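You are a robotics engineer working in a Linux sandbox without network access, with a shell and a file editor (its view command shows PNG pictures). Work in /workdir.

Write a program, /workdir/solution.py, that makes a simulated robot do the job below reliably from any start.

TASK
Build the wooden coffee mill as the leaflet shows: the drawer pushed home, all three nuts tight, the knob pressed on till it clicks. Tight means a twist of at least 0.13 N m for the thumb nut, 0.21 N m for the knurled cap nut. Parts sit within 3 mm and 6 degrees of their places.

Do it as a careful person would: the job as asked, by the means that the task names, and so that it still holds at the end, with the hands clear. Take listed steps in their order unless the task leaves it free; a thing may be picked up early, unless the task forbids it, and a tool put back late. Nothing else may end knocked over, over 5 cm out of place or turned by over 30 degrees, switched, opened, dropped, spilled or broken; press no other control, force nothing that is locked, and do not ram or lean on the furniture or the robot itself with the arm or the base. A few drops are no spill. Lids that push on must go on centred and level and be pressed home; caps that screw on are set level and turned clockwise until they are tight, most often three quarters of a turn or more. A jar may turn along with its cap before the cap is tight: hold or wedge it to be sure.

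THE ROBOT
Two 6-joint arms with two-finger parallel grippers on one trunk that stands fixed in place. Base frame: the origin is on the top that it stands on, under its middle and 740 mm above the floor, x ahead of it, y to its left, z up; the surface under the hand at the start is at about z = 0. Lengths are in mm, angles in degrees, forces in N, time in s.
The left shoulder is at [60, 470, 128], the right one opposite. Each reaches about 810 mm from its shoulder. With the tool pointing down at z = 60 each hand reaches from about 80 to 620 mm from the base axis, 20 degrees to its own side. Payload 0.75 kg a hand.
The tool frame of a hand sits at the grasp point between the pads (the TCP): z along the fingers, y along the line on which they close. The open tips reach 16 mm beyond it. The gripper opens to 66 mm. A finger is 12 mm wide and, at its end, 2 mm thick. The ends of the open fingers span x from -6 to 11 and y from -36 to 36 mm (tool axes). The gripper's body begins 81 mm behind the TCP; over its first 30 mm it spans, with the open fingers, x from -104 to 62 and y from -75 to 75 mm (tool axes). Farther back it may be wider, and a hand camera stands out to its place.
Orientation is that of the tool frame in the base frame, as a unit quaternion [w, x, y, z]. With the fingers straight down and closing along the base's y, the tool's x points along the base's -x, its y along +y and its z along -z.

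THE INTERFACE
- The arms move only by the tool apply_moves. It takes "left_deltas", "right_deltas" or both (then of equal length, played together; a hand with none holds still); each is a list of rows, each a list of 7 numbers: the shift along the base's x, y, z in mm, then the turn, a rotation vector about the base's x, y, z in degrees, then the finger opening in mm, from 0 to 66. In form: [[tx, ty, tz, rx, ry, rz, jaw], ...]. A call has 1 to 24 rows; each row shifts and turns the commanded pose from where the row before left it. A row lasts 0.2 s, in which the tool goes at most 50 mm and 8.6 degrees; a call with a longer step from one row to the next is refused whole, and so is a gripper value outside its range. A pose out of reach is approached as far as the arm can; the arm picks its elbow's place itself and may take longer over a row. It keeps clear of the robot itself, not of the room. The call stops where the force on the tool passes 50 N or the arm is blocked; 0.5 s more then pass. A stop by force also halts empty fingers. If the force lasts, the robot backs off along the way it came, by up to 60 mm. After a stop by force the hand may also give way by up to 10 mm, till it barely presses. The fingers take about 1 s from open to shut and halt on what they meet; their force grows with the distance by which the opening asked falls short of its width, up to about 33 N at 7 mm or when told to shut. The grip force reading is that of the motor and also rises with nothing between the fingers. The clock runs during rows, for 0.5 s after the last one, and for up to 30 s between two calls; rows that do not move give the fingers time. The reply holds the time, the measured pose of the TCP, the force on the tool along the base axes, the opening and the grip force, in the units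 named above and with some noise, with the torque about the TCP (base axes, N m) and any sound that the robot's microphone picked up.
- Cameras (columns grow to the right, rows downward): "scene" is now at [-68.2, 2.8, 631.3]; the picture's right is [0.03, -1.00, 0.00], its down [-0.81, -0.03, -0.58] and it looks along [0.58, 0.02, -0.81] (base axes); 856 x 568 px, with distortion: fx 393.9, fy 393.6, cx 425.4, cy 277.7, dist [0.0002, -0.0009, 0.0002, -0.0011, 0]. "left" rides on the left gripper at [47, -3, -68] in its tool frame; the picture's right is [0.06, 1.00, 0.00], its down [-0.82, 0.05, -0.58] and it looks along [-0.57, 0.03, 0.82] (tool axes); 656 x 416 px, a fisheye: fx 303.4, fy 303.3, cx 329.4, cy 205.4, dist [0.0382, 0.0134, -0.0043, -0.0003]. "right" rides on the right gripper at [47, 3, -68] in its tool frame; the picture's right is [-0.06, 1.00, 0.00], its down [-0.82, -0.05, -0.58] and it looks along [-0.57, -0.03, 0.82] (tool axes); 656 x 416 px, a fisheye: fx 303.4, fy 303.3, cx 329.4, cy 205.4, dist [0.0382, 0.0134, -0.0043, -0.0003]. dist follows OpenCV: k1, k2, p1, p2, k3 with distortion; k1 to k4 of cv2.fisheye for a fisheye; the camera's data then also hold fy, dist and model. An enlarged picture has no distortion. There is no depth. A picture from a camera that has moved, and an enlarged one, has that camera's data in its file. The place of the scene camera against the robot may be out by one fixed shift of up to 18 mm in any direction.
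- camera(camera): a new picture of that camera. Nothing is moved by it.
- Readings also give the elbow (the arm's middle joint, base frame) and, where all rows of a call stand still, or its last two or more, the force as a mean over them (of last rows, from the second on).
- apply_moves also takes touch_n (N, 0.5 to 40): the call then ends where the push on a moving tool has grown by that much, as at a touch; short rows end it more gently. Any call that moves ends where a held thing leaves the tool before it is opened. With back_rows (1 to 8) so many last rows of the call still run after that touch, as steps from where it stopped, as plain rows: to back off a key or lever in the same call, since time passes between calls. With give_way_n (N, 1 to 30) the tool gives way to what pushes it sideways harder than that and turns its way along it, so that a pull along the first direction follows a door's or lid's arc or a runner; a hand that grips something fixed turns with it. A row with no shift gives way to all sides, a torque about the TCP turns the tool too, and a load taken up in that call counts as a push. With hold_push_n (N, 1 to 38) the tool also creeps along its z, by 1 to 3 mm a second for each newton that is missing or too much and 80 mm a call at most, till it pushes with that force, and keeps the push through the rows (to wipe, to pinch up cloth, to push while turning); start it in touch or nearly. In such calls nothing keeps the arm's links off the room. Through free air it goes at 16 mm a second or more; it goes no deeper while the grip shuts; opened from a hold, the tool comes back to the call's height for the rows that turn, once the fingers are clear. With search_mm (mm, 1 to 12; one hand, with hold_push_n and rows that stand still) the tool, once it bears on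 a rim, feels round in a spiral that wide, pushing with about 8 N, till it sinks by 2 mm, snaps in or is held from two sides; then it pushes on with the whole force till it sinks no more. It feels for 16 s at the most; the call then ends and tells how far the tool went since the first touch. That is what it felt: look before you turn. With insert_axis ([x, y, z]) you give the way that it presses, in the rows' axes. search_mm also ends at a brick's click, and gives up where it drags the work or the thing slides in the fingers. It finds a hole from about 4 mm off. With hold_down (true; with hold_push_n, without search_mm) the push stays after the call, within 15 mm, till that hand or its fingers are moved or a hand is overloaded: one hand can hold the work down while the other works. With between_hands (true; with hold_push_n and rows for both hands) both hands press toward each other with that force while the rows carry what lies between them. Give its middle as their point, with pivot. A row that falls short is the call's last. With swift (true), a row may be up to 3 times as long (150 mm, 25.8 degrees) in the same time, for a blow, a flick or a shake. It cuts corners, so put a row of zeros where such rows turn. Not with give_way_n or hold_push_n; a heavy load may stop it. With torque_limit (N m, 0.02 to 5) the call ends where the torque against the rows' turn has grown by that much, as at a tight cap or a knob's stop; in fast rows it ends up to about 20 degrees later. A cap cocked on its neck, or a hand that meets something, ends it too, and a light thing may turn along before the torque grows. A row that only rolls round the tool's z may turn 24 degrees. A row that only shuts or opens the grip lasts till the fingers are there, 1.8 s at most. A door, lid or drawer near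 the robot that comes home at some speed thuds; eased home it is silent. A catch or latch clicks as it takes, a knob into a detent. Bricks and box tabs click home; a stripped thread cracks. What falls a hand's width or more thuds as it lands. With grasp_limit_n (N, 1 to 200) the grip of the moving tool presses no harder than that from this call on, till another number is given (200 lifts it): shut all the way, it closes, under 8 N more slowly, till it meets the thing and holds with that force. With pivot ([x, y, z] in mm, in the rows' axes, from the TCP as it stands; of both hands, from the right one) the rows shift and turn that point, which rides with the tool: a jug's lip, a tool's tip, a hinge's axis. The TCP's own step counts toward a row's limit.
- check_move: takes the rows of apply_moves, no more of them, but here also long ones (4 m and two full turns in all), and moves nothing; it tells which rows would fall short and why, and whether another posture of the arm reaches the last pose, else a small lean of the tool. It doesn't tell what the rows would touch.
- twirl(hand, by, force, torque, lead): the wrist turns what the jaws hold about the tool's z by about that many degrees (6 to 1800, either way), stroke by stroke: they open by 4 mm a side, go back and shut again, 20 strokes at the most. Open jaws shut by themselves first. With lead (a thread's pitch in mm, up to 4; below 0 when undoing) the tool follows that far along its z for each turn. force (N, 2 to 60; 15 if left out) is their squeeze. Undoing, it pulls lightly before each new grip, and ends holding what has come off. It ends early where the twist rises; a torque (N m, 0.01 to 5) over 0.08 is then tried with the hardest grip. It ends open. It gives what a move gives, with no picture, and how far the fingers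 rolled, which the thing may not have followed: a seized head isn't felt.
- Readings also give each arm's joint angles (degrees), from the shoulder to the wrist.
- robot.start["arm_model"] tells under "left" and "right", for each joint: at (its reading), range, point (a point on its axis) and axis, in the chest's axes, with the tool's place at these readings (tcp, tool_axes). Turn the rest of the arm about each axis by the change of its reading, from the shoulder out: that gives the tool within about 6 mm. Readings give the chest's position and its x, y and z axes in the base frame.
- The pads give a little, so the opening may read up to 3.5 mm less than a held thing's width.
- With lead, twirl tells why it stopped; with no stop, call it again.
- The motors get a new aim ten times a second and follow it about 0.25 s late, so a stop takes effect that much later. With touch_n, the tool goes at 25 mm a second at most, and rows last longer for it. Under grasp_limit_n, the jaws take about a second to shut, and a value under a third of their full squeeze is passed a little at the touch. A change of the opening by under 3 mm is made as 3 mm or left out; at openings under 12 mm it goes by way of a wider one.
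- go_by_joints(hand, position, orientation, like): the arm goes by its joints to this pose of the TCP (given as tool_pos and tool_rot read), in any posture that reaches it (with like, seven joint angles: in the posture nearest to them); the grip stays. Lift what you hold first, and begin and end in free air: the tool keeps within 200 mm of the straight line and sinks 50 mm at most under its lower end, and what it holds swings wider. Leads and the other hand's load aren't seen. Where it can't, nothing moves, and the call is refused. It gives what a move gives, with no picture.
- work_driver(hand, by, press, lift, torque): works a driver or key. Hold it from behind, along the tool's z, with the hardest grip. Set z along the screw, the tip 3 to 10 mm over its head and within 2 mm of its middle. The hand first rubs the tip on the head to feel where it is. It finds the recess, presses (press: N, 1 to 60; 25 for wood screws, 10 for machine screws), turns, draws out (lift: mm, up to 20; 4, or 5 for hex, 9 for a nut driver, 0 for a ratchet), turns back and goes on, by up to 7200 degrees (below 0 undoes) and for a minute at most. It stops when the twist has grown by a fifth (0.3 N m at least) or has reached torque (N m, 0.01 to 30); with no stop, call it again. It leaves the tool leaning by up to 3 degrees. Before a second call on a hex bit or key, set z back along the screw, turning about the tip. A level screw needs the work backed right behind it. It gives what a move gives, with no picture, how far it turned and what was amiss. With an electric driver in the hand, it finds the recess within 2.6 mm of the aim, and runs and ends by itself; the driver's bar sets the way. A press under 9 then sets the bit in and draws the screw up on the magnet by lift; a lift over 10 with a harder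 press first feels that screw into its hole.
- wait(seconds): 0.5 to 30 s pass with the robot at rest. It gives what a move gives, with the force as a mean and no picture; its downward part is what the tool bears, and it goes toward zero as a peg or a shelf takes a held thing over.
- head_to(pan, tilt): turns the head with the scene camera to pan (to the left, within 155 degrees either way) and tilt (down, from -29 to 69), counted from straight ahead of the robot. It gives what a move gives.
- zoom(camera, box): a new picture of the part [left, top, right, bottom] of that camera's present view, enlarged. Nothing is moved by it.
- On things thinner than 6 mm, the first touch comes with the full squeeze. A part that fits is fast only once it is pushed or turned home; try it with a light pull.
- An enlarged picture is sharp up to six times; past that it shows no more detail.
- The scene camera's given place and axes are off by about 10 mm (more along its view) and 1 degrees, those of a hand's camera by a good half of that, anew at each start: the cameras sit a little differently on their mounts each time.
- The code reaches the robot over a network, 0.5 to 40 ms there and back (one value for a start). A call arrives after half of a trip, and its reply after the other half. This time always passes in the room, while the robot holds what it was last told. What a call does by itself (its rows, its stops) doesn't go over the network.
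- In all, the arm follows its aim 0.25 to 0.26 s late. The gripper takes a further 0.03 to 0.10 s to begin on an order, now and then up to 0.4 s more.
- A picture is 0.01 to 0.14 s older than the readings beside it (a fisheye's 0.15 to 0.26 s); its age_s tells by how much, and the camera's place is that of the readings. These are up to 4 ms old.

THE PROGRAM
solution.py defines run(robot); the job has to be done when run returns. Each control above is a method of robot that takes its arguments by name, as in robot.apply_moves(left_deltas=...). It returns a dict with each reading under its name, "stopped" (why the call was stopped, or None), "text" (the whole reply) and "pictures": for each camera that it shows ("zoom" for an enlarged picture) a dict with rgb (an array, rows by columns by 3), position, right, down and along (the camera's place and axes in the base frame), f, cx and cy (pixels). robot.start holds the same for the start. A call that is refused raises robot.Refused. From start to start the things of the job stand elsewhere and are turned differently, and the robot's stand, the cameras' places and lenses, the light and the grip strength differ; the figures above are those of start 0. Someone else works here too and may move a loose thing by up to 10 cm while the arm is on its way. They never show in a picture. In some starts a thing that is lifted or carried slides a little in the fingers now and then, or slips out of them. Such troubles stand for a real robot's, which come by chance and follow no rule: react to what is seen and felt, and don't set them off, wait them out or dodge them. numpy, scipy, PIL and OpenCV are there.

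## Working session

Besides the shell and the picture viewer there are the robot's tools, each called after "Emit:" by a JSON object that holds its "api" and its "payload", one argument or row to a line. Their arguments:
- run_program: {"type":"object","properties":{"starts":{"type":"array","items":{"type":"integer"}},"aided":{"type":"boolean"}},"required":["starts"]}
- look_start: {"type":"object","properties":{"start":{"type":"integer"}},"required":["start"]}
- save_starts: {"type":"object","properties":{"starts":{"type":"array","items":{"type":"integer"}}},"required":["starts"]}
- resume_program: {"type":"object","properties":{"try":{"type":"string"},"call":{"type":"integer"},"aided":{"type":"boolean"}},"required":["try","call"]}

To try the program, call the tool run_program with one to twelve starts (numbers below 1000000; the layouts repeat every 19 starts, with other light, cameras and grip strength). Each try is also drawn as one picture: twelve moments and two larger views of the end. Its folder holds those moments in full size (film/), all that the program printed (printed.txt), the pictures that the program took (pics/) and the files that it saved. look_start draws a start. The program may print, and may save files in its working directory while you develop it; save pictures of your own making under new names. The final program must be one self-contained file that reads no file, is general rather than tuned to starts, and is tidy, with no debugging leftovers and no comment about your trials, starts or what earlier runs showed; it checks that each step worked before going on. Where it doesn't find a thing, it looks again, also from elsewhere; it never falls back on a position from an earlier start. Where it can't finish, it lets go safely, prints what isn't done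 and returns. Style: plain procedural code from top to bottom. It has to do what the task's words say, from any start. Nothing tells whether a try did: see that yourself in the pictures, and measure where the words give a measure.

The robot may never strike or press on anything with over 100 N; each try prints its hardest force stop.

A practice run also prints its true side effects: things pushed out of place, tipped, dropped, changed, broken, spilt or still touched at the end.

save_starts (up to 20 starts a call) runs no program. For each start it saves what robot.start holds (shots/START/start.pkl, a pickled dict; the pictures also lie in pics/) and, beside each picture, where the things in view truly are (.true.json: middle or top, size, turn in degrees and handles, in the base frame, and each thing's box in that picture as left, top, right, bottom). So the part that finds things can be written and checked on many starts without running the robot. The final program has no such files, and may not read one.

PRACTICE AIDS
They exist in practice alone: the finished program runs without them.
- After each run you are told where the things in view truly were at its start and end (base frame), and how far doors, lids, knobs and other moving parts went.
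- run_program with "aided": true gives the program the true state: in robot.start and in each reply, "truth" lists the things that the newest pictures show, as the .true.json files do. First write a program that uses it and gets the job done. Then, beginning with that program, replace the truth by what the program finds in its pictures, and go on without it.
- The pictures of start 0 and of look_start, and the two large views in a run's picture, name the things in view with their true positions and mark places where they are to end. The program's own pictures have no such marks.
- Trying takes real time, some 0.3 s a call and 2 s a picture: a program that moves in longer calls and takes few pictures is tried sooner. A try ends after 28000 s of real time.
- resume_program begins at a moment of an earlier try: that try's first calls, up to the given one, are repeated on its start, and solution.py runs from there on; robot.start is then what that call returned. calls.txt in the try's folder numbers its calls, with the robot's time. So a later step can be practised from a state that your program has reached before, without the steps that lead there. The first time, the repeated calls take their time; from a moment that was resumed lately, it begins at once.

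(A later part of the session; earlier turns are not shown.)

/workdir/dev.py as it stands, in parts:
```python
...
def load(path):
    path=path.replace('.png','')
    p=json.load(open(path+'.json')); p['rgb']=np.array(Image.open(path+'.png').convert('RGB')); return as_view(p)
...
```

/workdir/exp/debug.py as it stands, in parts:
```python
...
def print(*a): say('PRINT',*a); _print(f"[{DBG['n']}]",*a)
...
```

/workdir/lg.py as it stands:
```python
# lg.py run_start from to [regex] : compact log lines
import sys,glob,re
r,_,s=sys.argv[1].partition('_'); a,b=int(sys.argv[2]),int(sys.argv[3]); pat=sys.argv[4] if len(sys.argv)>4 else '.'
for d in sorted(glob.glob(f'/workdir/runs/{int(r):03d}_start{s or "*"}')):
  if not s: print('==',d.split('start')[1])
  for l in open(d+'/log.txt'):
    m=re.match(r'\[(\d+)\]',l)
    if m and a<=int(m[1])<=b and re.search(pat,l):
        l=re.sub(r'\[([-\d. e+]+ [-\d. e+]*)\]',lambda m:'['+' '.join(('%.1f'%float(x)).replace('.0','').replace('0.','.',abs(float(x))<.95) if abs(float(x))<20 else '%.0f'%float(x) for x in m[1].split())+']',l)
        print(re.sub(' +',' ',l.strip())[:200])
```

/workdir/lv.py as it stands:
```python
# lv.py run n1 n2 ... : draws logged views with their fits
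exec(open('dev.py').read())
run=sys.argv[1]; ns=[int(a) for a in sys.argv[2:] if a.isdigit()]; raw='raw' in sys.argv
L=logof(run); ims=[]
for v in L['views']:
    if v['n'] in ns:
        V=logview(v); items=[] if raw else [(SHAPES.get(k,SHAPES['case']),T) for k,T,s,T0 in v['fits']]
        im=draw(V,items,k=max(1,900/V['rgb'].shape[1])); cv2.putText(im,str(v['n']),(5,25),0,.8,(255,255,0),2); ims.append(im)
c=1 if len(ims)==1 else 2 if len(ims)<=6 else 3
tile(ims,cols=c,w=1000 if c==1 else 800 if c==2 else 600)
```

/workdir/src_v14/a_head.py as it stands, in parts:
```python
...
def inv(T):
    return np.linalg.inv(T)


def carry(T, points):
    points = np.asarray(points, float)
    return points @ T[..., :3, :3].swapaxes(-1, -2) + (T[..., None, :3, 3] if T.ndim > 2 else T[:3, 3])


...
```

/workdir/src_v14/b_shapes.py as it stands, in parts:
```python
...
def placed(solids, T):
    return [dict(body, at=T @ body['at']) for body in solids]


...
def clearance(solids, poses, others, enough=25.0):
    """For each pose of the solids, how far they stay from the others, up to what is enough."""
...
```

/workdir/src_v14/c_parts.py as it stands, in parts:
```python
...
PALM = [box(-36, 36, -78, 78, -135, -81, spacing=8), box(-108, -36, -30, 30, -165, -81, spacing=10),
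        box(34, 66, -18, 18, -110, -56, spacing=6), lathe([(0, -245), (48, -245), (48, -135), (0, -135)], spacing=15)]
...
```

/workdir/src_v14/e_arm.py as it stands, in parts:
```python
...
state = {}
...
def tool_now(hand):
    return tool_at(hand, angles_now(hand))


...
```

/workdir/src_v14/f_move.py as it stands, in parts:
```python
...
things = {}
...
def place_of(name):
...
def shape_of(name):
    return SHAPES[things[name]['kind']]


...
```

```bash
cd /workdir && cat dev.py | head -60; cat exp/debug.py | head -120; ls runs/040_start63
```

```text
import json,pickle,glob,sys,time
from PIL import Image
for f in sorted(glob.glob('/workdir/src/*.py')): exec(compile(open(f).read(),f,'exec'))
np.set_printoptions(precision=2,suppress=True,linewidth=200)
def load(path):
    path=path.replace('.png','')
    p=json.load(open(path+'.json')); p['rgb']=np.array(Image.open(path+'.png').convert('RGB')); return as_view(p)
def rp(run,n):
    return load(glob.glob(f'/workdir/runs/{run:03d}_*/pics/{n:03d}_*.png')[0])
def draw(view,items,others=(),gamma=0.6,k=1,crop=False):
    im=(255*(view['rgb']/255.)**gamma).astype(np.uint8)
    im=cv2.resize(im,None,fx=k,fy=k,interpolation=cv2.INTER_CUBIC); allp=[]
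    for j,(solids,T) in enumerate(items):
        oth=list(others)+[s for i,(ss,TT) in enumerate(items) if i!=j for s in placed(ss,TT)]
        P,Tn=visible_edges(solids,T,view,oth)
        for u in (project(view,carry(T,P))+.5)*k-.5:
            cv2.circle(im,(int(u[0]*16),int(u[1]*16)),14,[(255,0,255),(0,255,255),(255,0,0),(0,255,0)][j%4],-1,cv2.LINE_AA,4); allp.append(u)
    if crop and allp:
        a=np.maximum(np.min(allp,0)-25,0).astype(int);b=(np.max(allp,0)+25).astype(int); im=im[a[1]:b[1],a[0]:b[0]]
    return im
def tile(ims,out='m.png',cols=3,w=640):
    ims=[cv2.resize(i,None,fx=w/max(i.shape[:2]),fy=w/max(i.shape[:2]),interpolation=cv2.INTER_AREA if max(i.shape[:2])>w else cv2.INTER_CUBIC) for i in ims]
    H=max(i.shape[0] for i in ims); rows=(len(ims)+cols-1)//cols
    M=np.zeros((H*rows,w*cols,3),np.uint8)
    for n,i in enumerate(ims): M[(n//cols)*H:(n//cols)*H+i.shape[0],(n%cols)*w:(n%cols)*w+i.shape[1]]=i[:,:w]
    Image.fromarray(M).save(out)
def shift_search(solids,T,view,mm,blur_mm=0.6,others=(),top=4):
    P,Tn=visible_edges(solids,T,view,others)
    sc=pixels_per_mm(view,carry(T,P.mean(0))); st=max(1,len(P)//250); px,nm=edge_pixels(view,T,P[::st],Tn[::st])
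    g=np.arange(-mm,mm+.01,blur_mm*1.5)*sc
    G=np.stack(np.meshgrid(g,g),-1)
    s=agreement(view,px[None,None]+G[:,:,None],nm,blur_mm*sc).mean(-1)
    pk=np.argwhere(s==ndimage.maximum_filter(s,5)); pk=pk[np.argsort(-s[tuple(pk.T)])][:top]
    c=carry(T,P.mean(0)); out=[]
    for i,j in pk:
        a=view['at']; d=carry(inv(a),c); d2=d+np.r_[G[i,j]/view['f']*d[2],0]
        w=np.cross(unit(d),unit(d2)); out.append(a@pose(turn=np.degrees(w))@inv(a)@T)
    return out
def locate(solids,T,view,mm=25,blur=0.8,spread=(20,20,20,4,4,4)):
    r=[(*refine(solids,c,[view],spread,reaches=(5,3,2,1.2,.7,.4)),0) for c in shift_search(solids,T,view,mm,blur)]
    return max(r,key=lambda x:x[1])
def fitshape(make,par,free,obs,reaches=(2,1.2,.8,.5,.4,.3),sig=3.):
    """obs: list of [views,T]; joint fit of shape and poses"""
    par=dict(par); p0=dict(par); n=len(free)
    for reach in reaches:
      for it in range(2):
        base=make(par); pert=[make(dict(par,**{k:par[k]+1e-3})) for k in free]
        H=np.zeros((n+6*len(obs),)*2); g=np.zeros(len(H)); data=[]
        for o,(views,T) in enumerate(obs):
          for v in views:
            eye=carry(inv(T),v['at'][:3,3]); Cn,P,Tn,sh=edge_points(base,eye)
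            k=sh&in_frame(v,project(v,carry(T,P)))&~hidden(base,Cn,eye)
            px,nm=edge_pixels(v,T,P[k],Tn[k]); sc=pixels_per_mm(v,carry(T,P[k].mean(0)))
            m,w=nearest_edges(v,px,nm,reach*sc); J=np.zeros((k.sum(),len(H)))
            for i,s in enumerate(pert):
                Q=edge_points(s,eye)[1]
                if len(Q)==len(P): J[:,i]=np.clip(((project(v,carry(T,Q[k]))-px)*nm).sum(1)/1e-3,-2*sc,2*sc)
            for i,s in enumerate(np.eye(6)): J[:,n+6*o+i]=((project(v,carry(nudge(T,.01*s),P[k]))-px)*nm).sum(1)/.01
            data.append((J,m,w,np.full(len(m),max(reach*sc,3)/3)))
        J,m,w,wd=[np.concatenate(x) for x in zip(*data)]
import pickle,time,copy
from PIL import Image
np.set_printoptions(precision=2,suppress=True,linewidth=200)
DBG=dict(n=0,views=[],t0=time.time(),calls=[],truth={})
LOG=open('log.txt','w')
def say(*a): _print(f"[{DBG['n']}]",*a,file=LOG,flush=True)
_print=print
def print(*a): say('PRINT',*a); _print(f"[{DBG['n']}]",*a)
_ask=ask
def ask(control,**k):
    t=time.time(); r=_ask(control,**k); DBG['n']+=1; DBG.setdefault('times',[]).append((DBG['n'],control,time.time()-t,r.get('clock')))
    for t in r.get('truth',[]) if isinstance(r.get('truth'),list) else []: DBG['truth'][t['name']]=t; DBG['truths']=[u for u in DBG.get('truths',[]) if u['name']!=t['name'] or t['name']=='thumb nut' and size(np.subtract(u['centre'],t['centre']))>15]+[t]
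    DBG['calls'].append((DBG['n'],control,k,{a:b for a,b in r.items() if a not in('pictures','text','truth')}))
    if 'left_tool_pos' in r and control!='camera': DBG['lastmove']=DBG['n']-DBG.get('skew',0)
    if r['stopped']: say('STOPPED',control,r['stopped'])
    extra=[l for l in r['text'].split('\n') if l.split(':')[0] not in robot_keys()]
    if extra and control not in('zoom','camera'): say('TEXT',' | '.join(extra)[:400])
    return r
def robot_keys(): return {'clock','chest position','chest axes','head pan, tilt',''}|{f'{h}_{k}' for h in HANDS for k in('tool_pos','tool_rot','ft_force','ft_torque','finger_gap','grip_force','joint angles','elbow','mean force')}|{f"{h} joints allow a turn about the tool's z of" for h in HANDS}
def keep(v,hand):
    if 'n' in v: return v
    v['n']=DBG['n']; v['hand']=hand; hand=hand if hand in HANDS else 'left'
    DBG['views'].append(dict({k:v[k] for k in('at','f','centre','fisheye','n','hand')},jpg=cv2.imencode('.jpg',v['rgb'],[1,97,cv2.IMWRITE_JPEG_SAMPLING_FACTOR,cv2.IMWRITE_JPEG_SAMPLING_FACTOR_444])[1],q=angles_now(hand),tool=tool_now(hand),gap=reading(hand,'finger_gap'),things=copy.deepcopy(things),fits=[]))
    return v
_hand_view=hand_view
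def hand_view(hand,*a,**k): return keep(_hand_view(hand,*a,**k),hand)
_zoom_in=zoom_in
def zoom_in(w,*a,**k): return keep(_zoom_in(w,*a,**k),w['camera'])
_fit_among=fit_among
def fit_among(solids,T,view,*a,**k):
    r=_fit_among(solids,T,view,*a,**k); kind=next((n for n,s in SHAPES.items() if s[0] is solids[0]),'mix')
    for v in DBG['views'][-3:]:
        if view.get('n')==v['n']: v['fits'].append((kind,r[0],r[1],T[0]))
    return r
_fit_near=fit_near
def fit_near(solids,T,view,*a,**k):
    t=time.time(); r=_fit_near(solids,T,view,*a,**k); T=T[0]; kind=next((n for n,s in SHAPES.items() if s is solids),'mix')
    say('fit',kind,'share %.2f'%r[1],'moved',gap(T,r[0]),'%.1fs'%(time.time()-t))
    for v in DBG['views'][-3:]:
        if view.get('n')==v['n']: v['fits'].append((kind,r[0],r[1],T))
    return r
def dump():
    pickle.dump(dict(views=DBG['views'],calls=DBG['calls'],times=DBG.get('times'),things=things,state={k:v for k,v in state.items() if k not in('robot','reading','lens','scene')}),open('log.pkl','wb'))
    print('real time',round(time.time()-DBG['t0']),{c:(sum(t[1]==c for t in DBG['times']),round(sum(t[2] for t in DBG['times'] if t[1]==c))) for c in {t[1] for t in DBG.get('times',[])}},'began',time.strftime('%X',time.gmtime(DBG['t0'])))
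TRUE={'mill case':'case','burr shaft':'shaft','ring burr':'ring','mill hopper':'hopper','bearing bridge':'bridge','nylon collar':'collar','notched wheel':'wheel','mill crank':'crank','mill drawer':'drawer','thumb nut':'thumb nut','knurled cap nut':'cap nut','crank knob':'knob','shaft block':'block','leaflet':'leaflet'}
def from_truth(truth):
    z0=next(t['foot_top_z'][0] for t in truth if t['name']=='mill case'); out={}
    for t in truth:
        kind=TRUE[t['name']]; name=kind
        if kind=='thumb nut': name='thumb nut 2' if 'thumb nut 1' in out else 'thumb nut 1'
        d=all_dots(SHAPES[kind]); mid=(d.min(0)+d.max(0))/2
        T=flat(*(np.array(t['centre'])-[0,0,z0]),t['yaw'])
        if kind in('thumb nut','cap nut'): T=T@flat(0,0,0,12)
        if kind=='wheel': T=T@flat(0,0,0,-4)
        if kind=='knob': T=T@pose(turn=(0,-82,0))
        if kind=='block' and t['tilt']==90: T=T@pose(turn=(90,0,0))
        out[name]=dict(kind=kind,at=T@pose(-mid))
    return out
def begin(robot):
    state.update(robot=robot,reading=robot.start); learn_arms(robot.start)
    things.update(from_truth(robot.start['truth']))
    for hand in HANDS: calibrate_mount(hand,robot.start['pictures'][hand]); say(hand,'mount',state['mount'][hand][:3,3])
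    for hand in HANDS: relax(hand)
def checkpoint(tag=''):
    pickle.dump(dict(things=things,state={k:v for k,v in state.items() if k not in('robot','reading')}),open(f'cp{DBG["n"]}.pkl','wb')); say('CHECKPOINT',tag,'resume at',DBG.get('lastmove'),round(state['reading']['clock'],1))
def restore(robot,run,n,call=None):
    import glob
    d=pickle.load(open(f'/workdir/runs/{run}/cp{n}.pkl','rb')); things.update(d['things']); state.update(d['state'],robot=robot,reading=robot.start); DBG['n']=call or n; state.setdefault('slack',{h:np.zeros(6) for h in HANDS})
_play=play
def play(hand,rows,**k):
    a=tool_now(hand); r=_play(hand,rows,**k)
    if DBG.get('verbose',True): say('  move',hand,len(rows),'cmd',np.sum(rows,0)[:3],'got',gap(a,tool_now(hand))[:3],'at',tool_now(hand)[:3,3],'F',np.array(reading(hand,'ft_force')),'gap',reading(hand,'finger_gap'),k or '')
    return r
_roll=roll
def roll(hand,angle,*a,**k):
    v=DBG.get('verbose',True); DBG['verbose']=False; r=_roll(hand,angle,*a,**k); DBG['verbose']=v
    say('  roll',round(angle),'q',angles_now(hand),'at',tool_now(hand)[:3,3],'F',reading(hand,'ft_force'),'T',reading(hand,'ft_torque'),reading(hand,'finger_gap'),reading(hand,'grip_force')); return r
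def truth_find(name):
    T=from_truth(list(DBG['truth'].values())) if 'nut' not in name or 'cap' in name else None
    r=ask('camera',camera='scene'); T=from_truth(r['truth']+([] if any(t['name']=='mill case' for t in r['truth']) else [DBG['truth']['mill case']]))
    c=[t['at'] for t in T.values() if t['kind']==things[name]['kind']]
    if c: note_place(name,at=min(c,key=lambda at:size(at[:3,3]-place_of(name)[:3,3]))); say('truth_find',name,place_of(name)[:3,3])
def again(f,*a):
    for k in range(3):
        try: return f(*a)
        except Failed as e:
            say('FAILED',e)
            if 'is not where' not in str(e) or 'case' in str(e): raise
            for h in HANDS: park(h)
            truth_find(str(e)[4:].split(' is not')[0])
_fit_at=fit_at
def fit_at(view,kind,spot,*a):
    r=_fit_at(view,kind,spot,*a); say('FIT_AT',view['camera'],kind,spot[:2],'%.2f'%r[0],r[1][:3,3],round(tilt_of(r[1]))); return r
calls.txt
cp1015.pkl
cp1019.pkl
cp141.pkl
cp227.pkl
cp260.pkl
cp303.pkl
cp343.pkl
cp377.pkl
cp482.pkl
cp616.pkl
cp657.pkl
cp716.pkl
cp772.pkl
cp81.pkl
cp905.pkl
film
film.png
log.pkl
log.txt
pics
printed.txt
solution.py
```

```bash
cd /workdir && python3 lg.py 40_66 880 917 | cut -c1-160; python3 lv.py 40_66 911 912 914 916 942 947
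```

```text
[880] fit knob share 0.52 moved [-.1 -.1 .9 -0 .1 -.3] 0.6s
[881] move right 24 cmd [-275 71 191] got [-272 70 200] at [99 -83 252] F [-1.9 8.2 2.5] gap 28.5
[883] fit knob share 0.43 moved [.1 .2 -.1 -0 .1 -0] 0.3s
[883] fit mix share 0.35 moved [1.5 -.2 .3 -.1 -.1 1.5] 0.5s
[883] fit crank share 0.39 moved [-.6 1 0 -.3 .1 -1] 0.2s
[884] move right 5 cmd [-2.1 2.5 -18.1] got [-3.1 .5 -11.4] at [96 -82 241] F [-.2 .4 4.7] gap 28.5
[885] move right 5 cmd [3.1 -.1 -5.1] got [1.2 .6 -6] at [97 -82 235] F [.8 .3 3.7] gap 28.5
[887] fit knob share 0.37 moved [-0 -0 -0 -.1 -0 0] 0.3s
[887] fit mix share 0.36 moved [-.2 1.9 .1 -0 0 -2] 0.4s
[887] fit crank share 0.08 moved [4.1 0.9 0 0 .1 -.1] 0.2s
[888] move right 5 cmd [-2.5 7.3 3] got [-.2 3.7 -2.8] at [97 -78 232] F [1.4 -7 -2] gap 28.5
[889] move right 2 cmd [-2.4 .6 -.2] got [-1.3 1.2 -.1] at [96 -77 232] F [1.8 -6.7 -3] gap 28.5
[890] move right 5 cmd [.8 -3.4 -11.8] got [.1 -.4 -4.2] at [96 -77 228] F [-.7 1.2 5.8] gap 28.5
[891] move right 5 cmd [-.1 -.1 -5.9] got [-1.6 1.1 -1] at [94 -76 227] F [-2.6 1.6 10.7] gap 28.5
[892] move right 5 cmd [2.8 -1.9 -6.6] got [.1 .2 -.2] at [94 -76 226] F [-3 -.5 14.4] gap 28.5
[893] CHECKPOINT perched resume at 893 1479.3
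[894] move right 5 cmd [2.6 -2.9 -11.6] got [.4 -.7 -.2] at [95 -77 226] F [.8 -5.1 7.4] gap 28.5
[895] move right 2 cmd [.7 -1.8 5.1] got [1.2 -.6 .1] at [96 -77 226] F [-2.9 6.4 5.9] gap 28.5
[895] work in 1.5 16.008508715464956
[896] move right 2 cmd [.1 -.4 -.1] got [1 -.8 .2] at [97 -78 227] F [-2.4 8 5.7] gap 28.5
[896] work in 3 16.206523435159085
[897] move right 2 cmd [-.5 .6 .4] got [-.4 .2 -0] at [97 -78 227] F [-3.2 5.8 6] gap 28.5
[897] work in 4.5 16.17458825179287
[898] move right 2 cmd [-2.3 4.3 1.2] got [-.9 .1 -.2] at [96 -78 226] F [3.6 -7.8 2.7] gap 28.5
[898] work in 2 16.034024251041927
[899] move right 2 cmd [-.1 -.1 -.5] got [0 .8 .2] at [96 -77 227] F [2.9 -5.4 3.5] gap 28.5
[899] work in 0 16.255993156227476
[900] move right 2 cmd [-.1 -.6 .1] got [.1 0 -0] at [96 -77 227] F [2.2 -4.1 2.1] gap 28.5
[900] work in -1.5 16.210343101990304
[901] move right 2 cmd [-.3 -.4 0] got [.8 -.5 .1] at [97 -77 227] F [3.4 -3.4 2.9] gap 28.5
[901] work in -3 16.277003906134183
[902] move right 2 cmd [-1.3 .1 .1] got [-.1 .1 -.1] at [96 -77 227] F [3.5 -4.4 2.9] gap 28.5
[902] work in -4.5 16.16211437395407
[903] move right 2 cmd [-1.3 .2 0] got [-.1 .1 0] at [96 -77 227] F [4.5 -4.4 3] gap 28.5
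[903] work in -6 16.210678720141487
[904] move right 2 cmd [-1.4 .2 0] got [-0 -.3 .1] at [96 -77 227] F [4.3 -5.4 1.5] gap 28.5
[904] work in -7.5 16.225488413238395
[905] move right 2 cmd [1.3 -3.4 .2] got [-2.6 .2 -.3] at [94 -77 226] F [-2.3 7.9 5.2] gap 28.5
[905] work in -4 16.00161689594259
[906] move right 3 cmd [2 -.2 -.6] got [-1 -.1 .2] at [93 -77 227] F [-4.2 6.2 7.3] gap 28.5
[906] work in 0 16.20794083071459
[907] move right 3 cmd [3.1 -.7 -1.1] got [.2 -.5 .1] at [93 -78 227] F [-4.9 5.6 7.2] gap 28.5
[907] work in 4 16.29362151447691
[908] move right 3 cmd [3.3 -.1 -.2] got [1.5 -.4 0] at [95 -78 227] F [-5 5.1 6.6] gap 28.5
[908] work in 6 16.320204449687964
[909] move right 3 cmd [2 .1 -.2] got [1.8 .1 -0] at [96 -78 227] F [-5.2 5.9 8] gap 28.5
[909] work in 7.5 16.29473202948401
[912] fit knob share 0.41 moved [-.5 -.8 .1 -1.5 .9 -0] 0.3s
[912] fit mix share 0.16 moved [-.2 -.7 0 -0 .1 .6] 0.6s
[912] fit mix share 0.23 moved [-2.5 -1.5 -1.1 -0 0 4] 3.5s
[912] fit crank share 0.40 moved [-.1 -2.2 -.1 .1 -.4 -2.2] 0.4s
[912] rel [-.4 5.8 15.7 -1.6 1.2 -0]
[913] move right 3 cmd [.3 -.1 20] got [-.7 -.3 12.7] at [96 -78 240] F [.8 1.5 -6.1] gap 28.5
[914] move right 6 cmd [-1.4 -5.4 -11.3] got [.2 -5.5 -2.5] at [96 -84 237] F [.8 -2.1 2.2] gap 28.5
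[916] fit knob share 0.41 moved [-0 -.2 -0 -.2 .1 -0] 0.4s
[916] fit mix share 0.36 moved [1.5 -.2 -.2 -0 -0 -3] 0.5s
[916] fit crank share 0.12 moved [-0 .1 0 .1 0 0] 0.3s
[917] move right 6 cmd [-3.2 3.6 -4.7] got [-2.1 3 -5.2] at [94 -81 232] F [2.7 -3.2 1.4] gap 28.5
```

```bash
cd /workdir && python3 lv.py 40_66 882 883 886 887 && cat lv.py
```

```text
# lv.py run n1 n2 ... : draws logged views with their fits
exec(open('dev.py').read())
run=sys.argv[1]; ns=[int(a) for a in sys.argv[2:] if a.isdigit()]; raw='raw' in sys.argv
L=logof(run); ims=[]
for v in L['views']:
    if v['n'] in ns:
        V=logview(v); items=[] if raw else [(SHAPES.get(k,SHAPES['case']),T) for k,T,s,T0 in v['fits']]
        im=draw(V,items,k=max(1,900/V['rgb'].shape[1])); cv2.putText(im,str(v['n']),(5,25),0,.8,(255,255,0),2); ims.append(im)
c=1 if len(ims)==1 else 2 if len(ims)<=6 else 3
tile(ims,cols=c,w=1000 if c==1 else 800 if c==2 else 600)
```

```bash
cd /workdir && cat > an40.py <<'E'
from dev import *
L=pickle.load(open('runs/040_start63/log.pkl','rb'))
for n,c,k,r in L['calls']:
    if 496<=n<=507 and 'left_joint angles' in r: print(n,c,r['left_joint angles'],r['left_ft_force'],r['left_ft_torque'],r['left_tool_pos'])
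E
python3 an40.py; sed -n 60,98p src/c_parts.py; sed -n 1,95p src/e_arm.py
```

```text
497 apply_moves [50.4, 14.0, 0.0, 115.7, -7.8, 79.0, -13.1] [-13.4, 15.3, 9.6] [-1.95, -1.33, -0.11] [250.4, 281.6, 39.2]
498 apply_moves [50.4, 14.1, 0.0, 115.5, -7.8, 79.3, -13.1] [-15.2, 18.0, 11.5] [-2.21, -1.5, -0.18] [250.6, 281.4, 40.0]
499 apply_moves [50.3, 14.0, 0.0, 115.9, -7.8, 77.6, -13.2] [-14.5, 19.7, 37.6] [-5.35, -3.81, -0.56] [252.8, 279.4, 36.2]
500 apply_moves [50.3, 14.0, 0.0, 115.9, -7.8, 77.4, -13.3] [-1.6, 2.3, 1.3] [-0.74, -0.46, -0.08] [253.0, 279.3, 36.2]
501 go_by_joints [50.3, 14.0, 0.0, 115.9, -7.7, 77.4, -13.4] [-3.6, 3.7, -0.4] [0.06, 0.0, -0.08] [252.8, 279.2, 36.2]
502 go_by_joints [50.3, 14.0, 0.0, 115.9, -7.7, 77.4, -13.4] [-2.2, 4.0, -1.5] [0.1, -0.05, -0.06] [252.8, 279.2, 36.2]
503 go_by_joints [50.3, 14.0, 0.0, 115.9, -7.7, 77.4, -13.4] [-3.0, 3.2, -0.4] [0.12, -0.09, -0.02] [252.8, 279.2, 36.2]
504 go_by_joints [50.3, 14.0, 0.0, 115.9, -7.7, 77.4, -13.4] [-2.7, 3.8, -0.8] [0.09, -0.08, -0.01] [252.8, 279.2, 36.2]
505 apply_moves [50.3, 14.0, 0.0, 115.9, -7.7, 77.4, -13.4] [-0.3, 0.7, -1.1] [0.12, 0.17, 0.04] [252.8, 279.2, 36.2]
506 apply_moves [50.8, 13.1, 0.0, 108.4, -7.6, 85.6, -13.6] [0.5, 0.4, -6.0] [-0.19, -0.2, -0.06] [264.6, 260.5, 73.8]
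507 apply_moves [46.0, -9.2, 0.0, 131.8, -2.5, 56.9, -7.3] [6.0, -7.3, -1.5] [0.18, 0.02, -0.06] [249.9, 283.7, 72.5]
    [(1.24, 1.62, -0.7), (4.9, 3.7, -20.55)], [(1.24, 1.62, -0.7), (-3.49, 3.7, -20.94)]])
TIP = np.array([2.7, 0, 16.0])


def finger_solids(side):
    """One finger as wedges that widen toward its root, with its pad at y = 0."""
    wedges = []
    for near, far, x0, x1 in ((0, 4, -3.5, 8.3), (4, 12, -6.5, 10), (12, 24, -11, 12.5), (24, 42, -18, 16),
                              (42, 55, -23, 19), (55, 62, -25, 25), (62, 97, -35, 28)):
        back = [min(1.8 + 0.45 * v, 42) for v in (near, far)]
        outline = [(0, 16 - far), (back[1], 16 - far), (back[0], 16 - near), (0, 16 - near)]
        outline = [(side * y, z) for y, z in outline][::side]
        wedges.append(prism(outline, x0, x1, at=pose(turn=120 * unit([1, 1, 1])), spacing=3 + far / 20))
    return wedges


def finger_screen(side):
    """A plate through one finger that hides from the hand's camera what that finger hides."""
    back, far = (a + (b - a) * 80 / (a[2] - b[2]) for a, b in FINGER_EDGES[[3, 2]] * [1, side, 1])
    corners = np.array([(8.3, 0.3 * side, 16.8), back + X, far - X, (-2.9, -0.5 * side, 16.6)])
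    at = pose(corners[0])
    normal = unit(np.cross(back - corners[0], far - corners[0]))
    at[:3, :3] = np.array([unit(back - corners[0]), np.cross(normal, unit(back - corners[0])), normal]).T
    return prism(carry(inv(at), corners)[:, :2], -0.4, 0.4, at=at, spacing=10)


FINGERS = {side: finger_solids(side) for side in (-1, 1)}
SCREENS = {side: [finger_screen(side)] for side in (-1, 1)}
PALM = [box(-36, 36, -78, 78, -135, -81, spacing=8), box(-108, -36, -30, 30, -165, -81, spacing=10),
        box(34, 66, -18, 18, -110, -56, spacing=6), lathe([(0, -245), (48, -245), (48, -135), (0, -135)], spacing=15)]
FOREARM = [lathe([(0, z), (34, z), (34, z + 35), (34, z + 70), (0, z + 70)], spacing=12) for z in (-90, -160, -230)]


def pair(fingers, opening):
    return [body for side in (-1, 1) for body in placed(fingers[side], pose((0, side * opening / 2, 0)))]


def hand_solids(opening):
    return pair(FINGERS, opening) + PALM
# ---------------------------------------------------------------- the arms
# Joint angles: the arm's bearing, the upper arm's lean, the elbow's bend, forearm roll, wrist bend, wrist roll.

HANDS = ('left', 'right')
LOWEST, HIGHEST = np.array([-170, -60, 26, -100, 14, -168]), np.array([170, 76, 158, 100, 122, 168])
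STIFFNESS = np.array([0.75, 4.6, 4.0, 0.18, 0.65, 0.18])  # N m a degree
STILL = np.zeros(6)
state = {}


def ask(control, **arguments):
    reply = getattr(state['robot'], control)(**arguments)
    if 'left_tool_pos' in reply:
        state['reading'] = reply
    sounds = ''.join(line for line in reply['text'].split('\n') if 'heard' in line)
    state['clicked'] |= 'snap' in sounds or 'click' in sounds
    return reply


def reading(hand, name):
    return state['reading'][f'{hand}_{name}']


def learn_arms(start):
    state.update(shoulder={}, offsets={}, command={}, slack={}, jaw={}, lens={}, mount={}, keen={})
    for hand in HANDS:
        model = start['arm_model'][hand]
        shoulder, elbow, wrist, tool = np.array([model['point'][i] for i in (1, 3, 5)] + [model['tcp']])
        state['links'] = size(elbow - shoulder), size(wrist - elbow), size(tool - wrist)
        state['shoulder'][hand] = shoulder + start['chest position']
        state['offsets'][hand] = np.zeros(9)  # of the six joints, and of the shoulder's place
        state['jaw'][hand], state['keen'][hand] = 66.0, 0.9


def euler(axes, angles):
    angles = np.stack(angles, -1)
    matrices = Rotation.from_euler(axes, angles.reshape(-1, len(axes)), degrees=True).as_matrix()
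    return matrices.reshape(angles.shape[:-1] + (3, 3))


def arm_pose(hand, angles, offsets=np.zeros(9)):
    """The tool's pose at these joint readings."""
    q = np.moveaxis(angles + offsets[:6], -1, 0)
    upper, fore = euler('ZY', (q[0], q[1])), euler('ZY', (q[0], q[1] + q[2]))
    T = np.zeros(upper.shape[:-2] + (4, 4)) + np.eye(4)
    T[..., :3, :3] = fore @ euler('ZYZ', q[3:])
    links = sum(length * link[..., :3, 2] for length, link in zip(state['links'], (upper, fore, T)))
    T[..., :3, 3] = state['shoulder'][hand] + offsets[6:] + links
    return T


def arm_angles(hand, T, offsets=np.zeros(9)):
    """The joint readings at which the tool has this pose."""
    upper, fore, last = state['links']
    x, y, z = np.moveaxis(T[..., :3, 3] - last * T[..., :3, 2] - state['shoulder'][hand] - offsets[6:], -1, 0)
    bend = np.arccos(np.clip((x * x + y * y + z * z - upper ** 2 - fore ** 2) / (2 * upper * fore), -1, 1))
    lean = np.arctan2(np.hypot(x, y), z) - np.arctan2(fore * np.sin(bend), upper + fore * np.cos(bend))
    q = np.degrees([np.arctan2(y, x), lean, bend])
    W = euler('ZY', (q[0], q[1] + q[2])).swapaxes(-1, -2) @ T[..., :3, :3]
    wrist = [np.arctan2(W[..., 1, 2], W[..., 0, 2]), np.arccos(np.clip(W[..., 2, 2], -1, 1)),
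             np.arctan2(W[..., 2, 1], -W[..., 2, 0])]
    return np.moveaxis(np.concatenate([q, np.degrees(wrist)]), 0, -1) - offsets[:6]


def angles_now(hand):
    T = pose(reading(hand, 'tool_pos'))
    T[:3, :3] = Rotation.from_quat(np.roll(reading(hand, 'tool_rot'), -1)).as_matrix()
    return arm_angles(hand, T)


def angles_for(hand, T):
    return arm_angles(hand, T, state['offsets'][hand])


def tool_at(hand, angles):
    return arm_pose(hand, angles, state['offsets'][hand])


def tool_now(hand):
    return tool_at(hand, angles_now(hand))


def within_reach(angles):
    return ((angles > LOWEST) & (angles < HIGHEST)).all(-1)


def pointing(place, yaw=0.0, pitch=0.0):
    """The fingers down, the camera looking toward yaw; pitch swings the fingers that way too."""
    return flat(*place, yaw) @ pose(turn=(0, 180 - pitch, 0))


def stretch(angles):
    """How far the wrist is out from the shoulder."""
    return np.sin(np.radians([angles[1], angles[1] + angles[2]])) @ state['links'][:2]
```

View /workdir/m.png

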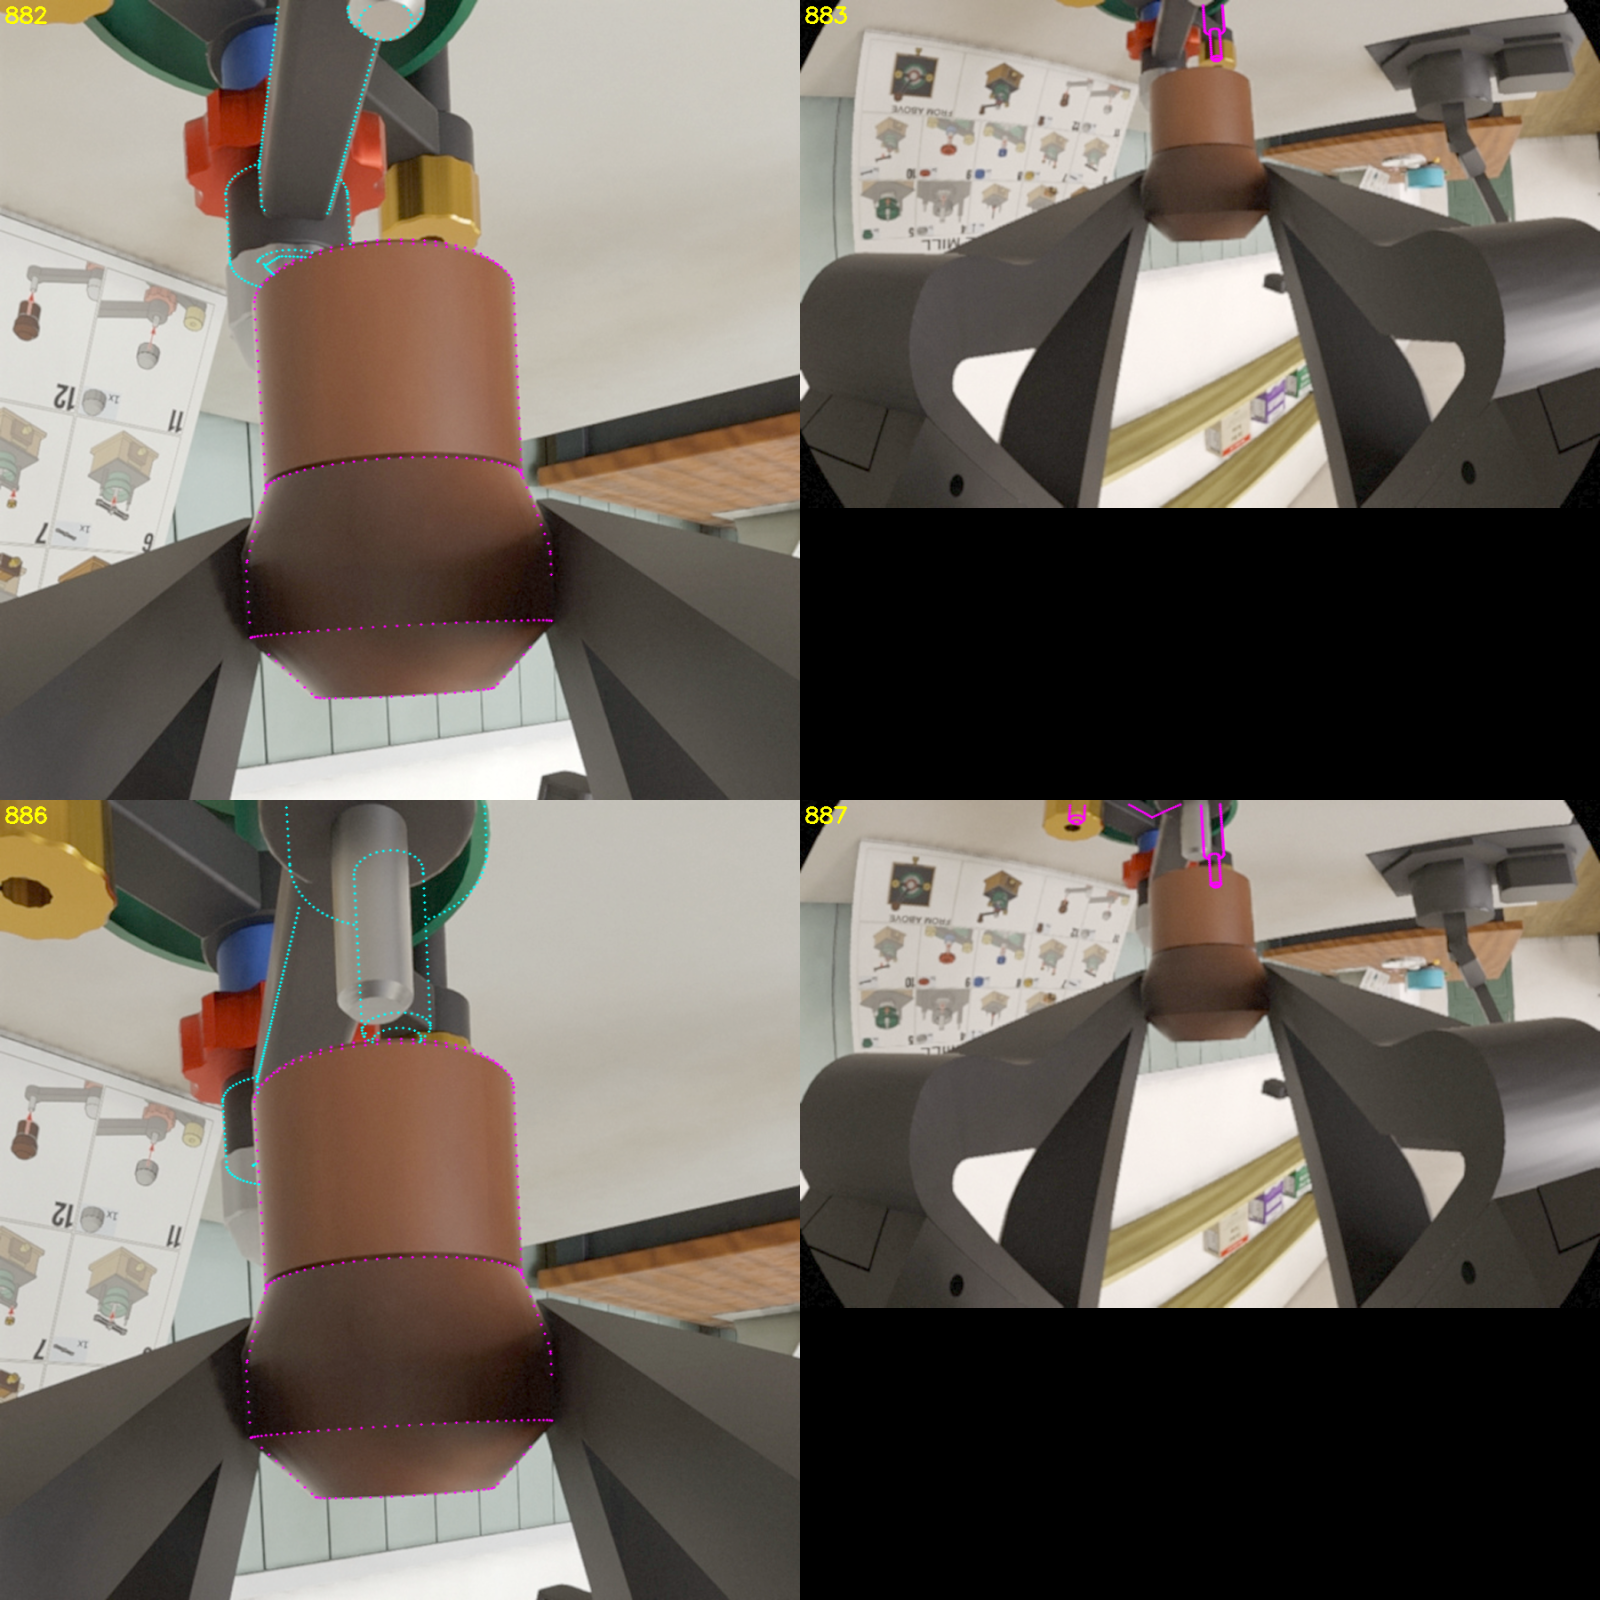

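```bash
cd /workdir && cat cp.py; grep -n "def beyond" -A6 src/*.py; python3 lg.py 40_63 476 488 | cut -c1-200; cat > an40.py <<'E'
from dev import *
L=pickle.load(open('runs/040_start63/log.pkl','rb'))
d=pickle.load(open('runs/040_start63/cp482.pkl','rb')); things.update(d['things']); state.update(d['state'])
for n,c,k,r in L['calls']:
    if 495<=n<=507 and 'left_joint angles' in r:
        state['reading']=r; T=tool_now('left')
        out={}
        for nm in things:
            if place_of(nm) is not None:
                c=[round(float(clearance([b],T[None],placed(shape_of(nm),place_of(nm)),60.)[0]),1) for b in PALM]
                if min(c)<40: out[nm]=c
        print(n,T[:3,3],out)
        if n==499:
            for nm,p in (('shaft',(0,0,111)),('thumb nut 1',(0,0,13)),('case',(50,0,156)),('case',(-50,0,156))):
                print(nm,carry(place_of(nm),p),carry(inv(T)@place_of(nm),p))
            print([ (t['name'],t['centre']) for t in r.get('truth',[])])
print(place_of('leaflet'))
E
python3 an40.py
```

```text
exec(open('/workdir/dev.py').read())
import copy
def say(*a): print(*a)
def checkpoint(*a): pass
def at_cp(run,n):
    d=pickle.load(open(rundir(run)+f'/cp{n}.pkl','rb')); things.clear(); state.clear(); things.update(d['things']); state.update(d['state'])
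    state['reading']=[c[3] for c in logof(run)['calls'] if c[0]<=n and 'left_tool_pos' in c[3]][-1]
def plot(extra=(),out='m.png'):
    im=np.full((900,1300,3),255,np.uint8); P=lambda p:(int(650-p[1]),int(700-p[0]))
    cv2.polylines(im,[np.array([P(p) for p in state['table'][:,0]])],True,(0,200,0))
    for c,S in [((0,0,0),solids_around()+ROBOT)]+[((255,0,0),e) for e in extra]:
        for p in all_dots(S): cv2.circle(im,P(p),0,c)
    for n in things:
        if 'at' in things[n]: cv2.putText(im,n,P(place_of(n)[:3,3]+[0,-20,0]),0,.5,(0,0,255))
    Image.fromarray(im).resize((975,675),Image.LANCZOS).save(out)
src/h_spots.py:28:def beyond(value, easy, most):
src/h_spots.py-29-    """A cost that begins where the value is no longer easy, and has no limit past the most."""
src/h_spots.py-30-    return np.where(value < most, 4 * (np.maximum(value - easy, 0) / (most - easy)) ** 2, np.inf)
src/h_spots.py-31-
src/h_spots.py-32-
src/h_spots.py-33-def skyline(solids):
src/h_spots.py-34-    """The highest dot over each small patch of the table, as far as it may be in a hand's way."""
[476] move right 9 cmd [9 -34 60] got [9.1 -33 51] at [337 .5 147] F [6.6 6.4 -3.4] gap 0.0
[477] move left 8 cmd [-.5 1 60] got [-.1 -1.1 53] at [266 135 220] F [.8 -2.1 -5.6] gap 34.5
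[478] move right 16 cmd [-19.8 -476 62] got [-17.2 -470 82] at [320 -469 229] F [8.6 1 2.7] gap 0.0
[479] move left 23 cmd [-35 50 .8] got [-33 50 7.2] at [233 185 228] F [3.1 -7.4 3.6] gap 34.5
[480] move left 3 cmd [0 0 0] got [-.3 -.1 .4] at [233 185 228] F [2.8 -6.9 .7] gap 66.0
[482] fit mix share 0.33 moved [.1 -.3 -1 .5 .1 -.3] 0.7s
[482] SEAT thumb nut 1 0.33 [-1.3 .5 .9 -.6 -.7 6.5]
[482] CHECKPOINT thumb nut 1 resume at 480 794.8
[483] move left 17 cmd [-36 -165 -113] got [-34 -159 -110] at [199 26 118] F [0 -2.8 2.9] gap 66.0
[485] fit mix share 0.34 moved [-0.9 1.3 -.2 -.4 .2 .7] 0.8s
[485] SEAT drawer 0.29 [.1 .3 .1 .2 .2 0]
[485] relay thumb nut 2 inf 2.8782163537667613 ['left'] [240 285 0] 0.0
[487] move left 33 cmd [-15.6 153 -50] got [-14.4 153 -48] at [185 179 69] F [-.2 -.3 4] gap 36.0
[488] fit thumb nut share 0.43 moved [-1.1 -.1 1.5 -.1 -0 29] 0.5s
495 [213.16 179.02  47.  ] {'case': [57.1, 60.0, 31.6, 60.0], 'bridge': [55.0, 60.0, 27.7, 60.0], 'thumb nut 1': [50.2, 60.0, 30.2, 60.0]}
497 [242.9  281.77  45.8 ] {'case': [38.3, -11.7, 60.0, 36.1], 'drawer': [60.0, 21.5, 60.0, 60.0], 'hopper': [54.4, -12.5, 60.0, 45.9], 'bridge': [34.0, 2.6, 60.0, 33.0], 'thumb nut 1': [29.9, 8.9, 60.0, 26.7], 'ring': [60.0, 6.6, 60.0, 60.0], 'shaft': [60.0, 10.6, 60.0, 49.1]}
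498 [243.09 281.57  46.61] {'case': [37.6, -11.5, 60.0, 35.7], 'drawer': [60.0, 21.3, 60.0, 60.0], 'hopper': [53.9, -12.9, 60.0, 45.4], 'bridge': [33.3, 2.2, 60.0, 32.6], 'thumb nut 1': [29.3, 8.9, 60.0, 26.2], 'ring': [60.0, 6.1, 60.0, 60.0], 'shaft': [60.0, 10.5, 60.0, 48.3]}
499 [245.34 279.61  42.75] {'case': [37.3, -12.0, 60.0, 36.0], 'drawer': [60.0, 19.5, 60.0, 60.0], 'hopper': [53.2, -13.5, 60.0, 45.0], 'bridge': [33.0, 2.2, 60.0, 32.7], 'thumb nut 1': [29.1, 9.7, 60.0, 26.5], 'ring': [60.0, 5.5, 60.0, 60.0], 'shaft': [60.0, 10.4, 60.0, 49.6]}
shaft [304.2   97.29 191.54] [ -93.68  -36.88 -220.7 ]
thumb nut 1 [267.   131.02 158.87] [ -67.56  -53.06 -169.27]
case [341.38  64.21 155.21] [-152.33  -20.53 -211.28]
case [266.99 131.04 155.87] [ -68.98  -53.06 -166.62]
[]
500 [245.54 279.51  42.75] {'case': [37.5, -11.6, 60.0, 36.3], 'drawer': [60.0, 19.7, 60.0, 60.0], 'hopper': [53.5, -13.2, 60.0, 45.3], 'bridge': [33.2, 2.3, 60.0, 33.0], 'thumb nut 1': [29.3, 9.7, 60.0, 26.9], 'ring': [60.0, 5.8, 60.0, 60.0], 'shaft': [60.0, 10.5, 60.0, 50.2]}
501 [245.34 279.41  42.75] {'case': [37.5, -11.6, 60.0, 36.2], 'drawer': [60.0, 19.7, 60.0, 60.0], 'hopper': [53.5, -13.2, 60.0, 45.3], 'bridge': [33.2, 2.2, 60.0, 32.9], 'thumb nut 1': [29.2, 9.5, 60.0, 26.8], 'ring': [60.0, 5.7, 60.0, 60.0], 'shaft': [60.0, 10.5, 60.0, 50.1]}
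502 [245.34 279.41  42.75] {'case': [37.5, -11.6, 60.0, 36.2], 'drawer': [60.0, 19.7, 60.0, 60.0], 'hopper': [53.5, -13.2, 60.0, 45.3], 'bridge': [33.2, 2.2, 60.0, 32.9], 'thumb nut 1': [29.2, 9.5, 60.0, 26.8], 'ring': [60.0, 5.7, 60.0, 60.0], 'shaft': [60.0, 10.5, 60.0, 50.1]}
503 [245.34 279.41  42.75] {'case': [37.5, -11.6, 60.0, 36.2], 'drawer': [60.0, 19.7, 60.0, 60.0], 'hopper': [53.5, -13.2, 60.0, 45.3], 'bridge': [33.2, 2.2, 60.0, 32.9], 'thumb nut 1': [29.2, 9.5, 60.0, 26.8], 'ring': [60.0, 5.7, 60.0, 60.0], 'shaft': [60.0, 10.5, 60.0, 50.1]}
504 [245.34 279.41  42.75] {'case': [37.5, -11.6, 60.0, 36.2], 'drawer': [60.0, 19.7, 60.0, 60.0], 'hopper': [53.5, -13.2, 60.0, 45.3], 'bridge': [33.2, 2.2, 60.0, 32.9], 'thumb nut 1': [29.2, 9.5, 60.0, 26.8], 'ring': [60.0, 5.7, 60.0, 60.0], 'shaft': [60.0, 10.5, 60.0, 50.1]}
505 [245.34 279.41  42.75] {'case': [37.5, -11.6, 60.0, 36.2], 'drawer': [60.0, 19.7, 60.0, 60.0], 'hopper': [53.5, -13.2, 60.0, 45.3], 'bridge': [33.2, 2.2, 60.0, 32.9], 'thumb nut 1': [29.2, 9.5, 60.0, 26.8], 'ring': [60.0, 5.7, 60.0, 60.0], 'shaft': [60.0, 10.5, 60.0, 50.1]}
506 [256.93 260.78  80.4 ] {'case': [29.6, 6.2, 60.0, 35.0], 'hopper': [51.3, -13.8, 60.0, 53.3], 'bridge': [27.2, -1.4, 60.0, 39.7], 'thumb nut 1': [20.3, 11.4, 60.0, 28.6], 'ring': [60.0, 4.7, 60.0, 60.0], 'shaft': [56.3, 1.2, 60.0, 49.4]}
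507 [243.3  284.13  77.91] {}
[[ -0.25   0.97   0.   525.  ]
 [ -0.97  -0.25  -0.    75.  ]
 [ -0.     0.     1.     0.  ]
 [  0.     0.     0.     1.  ]]
```

```bash
cd /workdir && python3 lg.py 40_39 830 900 'SEAT|push|JAM|PRINT' | cut -c1-160; python3 lg.py 40_ 0 3000 'END' | cut -c1-260; python3 lg.py 40_ 850 3000 '\] crank ' | awk '{print $1,$2,substr($3,1,4),substr($5,1,6)}' | tr '\n' ';' | sed 's/==/\n==/g' | cut -c1-250
```

```text
[845] SEAT cap nut 0.4 [-.4 .3 1.4 .9 .3 18.8]
[848] SEAT drawer 0.26 [1.1 -1.3 .3 -1.2 .3 .2]
[848] push 1.2706362358723087 right 30.0
[867] SEAT drawer 0.27 [1 -1.4 .2 -1.2 .3 .2]
[867] push 1.270775449192632 right 30.0
[885] SEAT drawer 0.25 [1 -1.4 .3 -1.1 .4 .4]
[885] push 1.270235907813108 right 30.0
[899] PRINT The drawer may have come out, and it does not go home.
== 14
[977] PRINT END drawer [.7 -0 0] yaw 0.0 tilt 0 @977
== 39
[1024] PRINT END knob [1.7 -1 -.6] yaw 0.0 tilt 1 @1024 drawer [-.1 -.2 0] yaw 0.0 tilt 0 @1024
== 53
[996] PRINT END cap nut [1.1 1.7 -.4] yaw 0.0 tilt 1 @996 drawer [.4 -.4 0] yaw 1.0 tilt 0 @996
== 62
[970] PRINT END drawer [.6 -.3 -0] yaw 1.0 tilt 0 @970
== 63
[1019] PRINT END crank [.9 1.7 0] yaw -1.0 tilt 1 @1019 cap nut [1.3 1.5 .6] yaw 0.0 tilt 1 @1019 knob [1.8 1.7 -.6] yaw 0.0 tilt 1 @1019 drawer [.9 .7 0] yaw 0.0 tilt 0 @1019
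== 66
[1202] PRINT END knob [2.1 -1.5 -.6] yaw 0.0 tilt 0 @1202 drawer [.5 -.1 0] yaw 0.0 tilt 0 @1202
== 67
[908] PRINT END knob [-2.4 .5 .4] yaw 0.0 tilt 0 @908 drawer [-.7 -.2 0] yaw 0.0 tilt 0 @908
== 68
[1045] PRINT END drawer [0 -.4 0] yaw 0.0 tilt 0 @1045
== 69
[930] PRINT END drawer [-.7 -.2 0] yaw 0.0 tilt 0 @930
== 70
[1021] PRINT END drawer [-.3 -1.1 0] yaw -1.0 tilt 0 @1021
== 71
[1006] PRINT END crank [-48 -6 0] yaw 75.0 tilt 0 @1006 knob [-231 48 -178] yaw 0.0 tilt 135 @1006 drawer [-1.6 -0 0] yaw 0.0 tilt 0 @1006
== 72
[1048] PRINT END crank [1.9 .5 0] yaw 0.0 tilt 1 @1048 knob [2.4 .3 -1.6] yaw 0.0 tilt 1 @1048 drawer [.7 -.6 0] yaw 0.0 tilt 0 @1048

== 14  ;[854] crank 0.29 150.72;[867] crank 0.35 137.92;[925] crank 0.35 137.81;[941] crank 0.32 137.66;[956] crank 0.36 66.011;[969] crank 0.35 59.811;
== 39  ;[902] crank 0.36 -154.0;[915] crank 0.33 -45.80;[970] crank 0.33 -44.83;[986] crank 0.24 -45.36;[999] crank 0.44 59.241;
== 53  ;[857] crank 0.45 -154.0;[865] crank 0.43 -154.0;[882] crank 0.30 -45.05;[891] crank 0.25 -45.36;[937] crank 0.28 -43.74;[958] crank 0.22 -44.09;[972] crank 0.28 63.601;[989] crank 0.29 60.169;
== 62  ;[869] crank 0.47 -44.95;[914] crank 0.44 -43.85;[928] crank 0.39 127.73;[948] crank 0.39 128.67;[961] crank 0.41 59.609;
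== 63  ;[902] crank 0.32 -35.56;[947] crank 0.41 -35.79;[966] crank 0.25 132.77;[983] crank 0.32 132.76;[996] crank 0.37 55.818;[1009] crank 0.32 59.707;
== 66  ;[856] crank 0.32 -11.27;[870] crank 0.31 132.77;[988] crank 0.30 132.11;[1112] crank 0.26 132.27;[1149] crank 0.28 131.73;[1166] crank 0.28 131.43;[1179] crank 0.32 65.485;[1192] crank 0.32 59.434;
== 67  ;[861] crank 0.30 -133.8;[884] crank 0.31 -134.2;[898] crank 0.40 61.223;
== 68  ;[928] crank 0.56 1.8278;[968] crank 0.35 2.0404;[981] crank 0.21 -125.5;[994] crank 0.10 -136.2;[996] crank 0.37 -135.3;[1020] crank 0.23 -135.0;[1035] crank 0.43 58.993;
== 69  ;[871] crank 0.32 -21.99;[886] crank 0.27 129.88;[907] crank 0.28 130.06;[921] crank 0.35 60.600;
== 70  ;[856] crank 0.37 107.89;[901] crank 0.37 108.42;[916] crank 0.32 -135.0;[940] crank 0.33 -134.6;[954] crank 0.38 59.273;[961] crank 0.40 59.286;[968] crank 0.18 59.382;[975] crank 0.16 59.631;[982] crank 0.17 59.417;[989] crank 0.19 59.457;[9
== 71  ;[854] crank 0.28 134.99;[871] crank 0.25 134.96;[887] crank 0.28 134.99;[903] crank 0.28 134.92;[920] crank 0.26 134.99;[936] crank 0.26 134.91;[947] crank 0.33 134.98;[955] crank 0.28 135.14;[966] crank 0.29 134.23;[973] crank 0.25 134.68;[9
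== 72  ;[922] crank 0.23 -156.5;[930] crank 0.37 -156.7;[946] crank 0.32 -45.45;[1003] crank 0.10 -45.87;[1005] crank 0.28 -44.69;[1027] crank 0.25 -45.63;[1041] crank 0.36 59.716;
```

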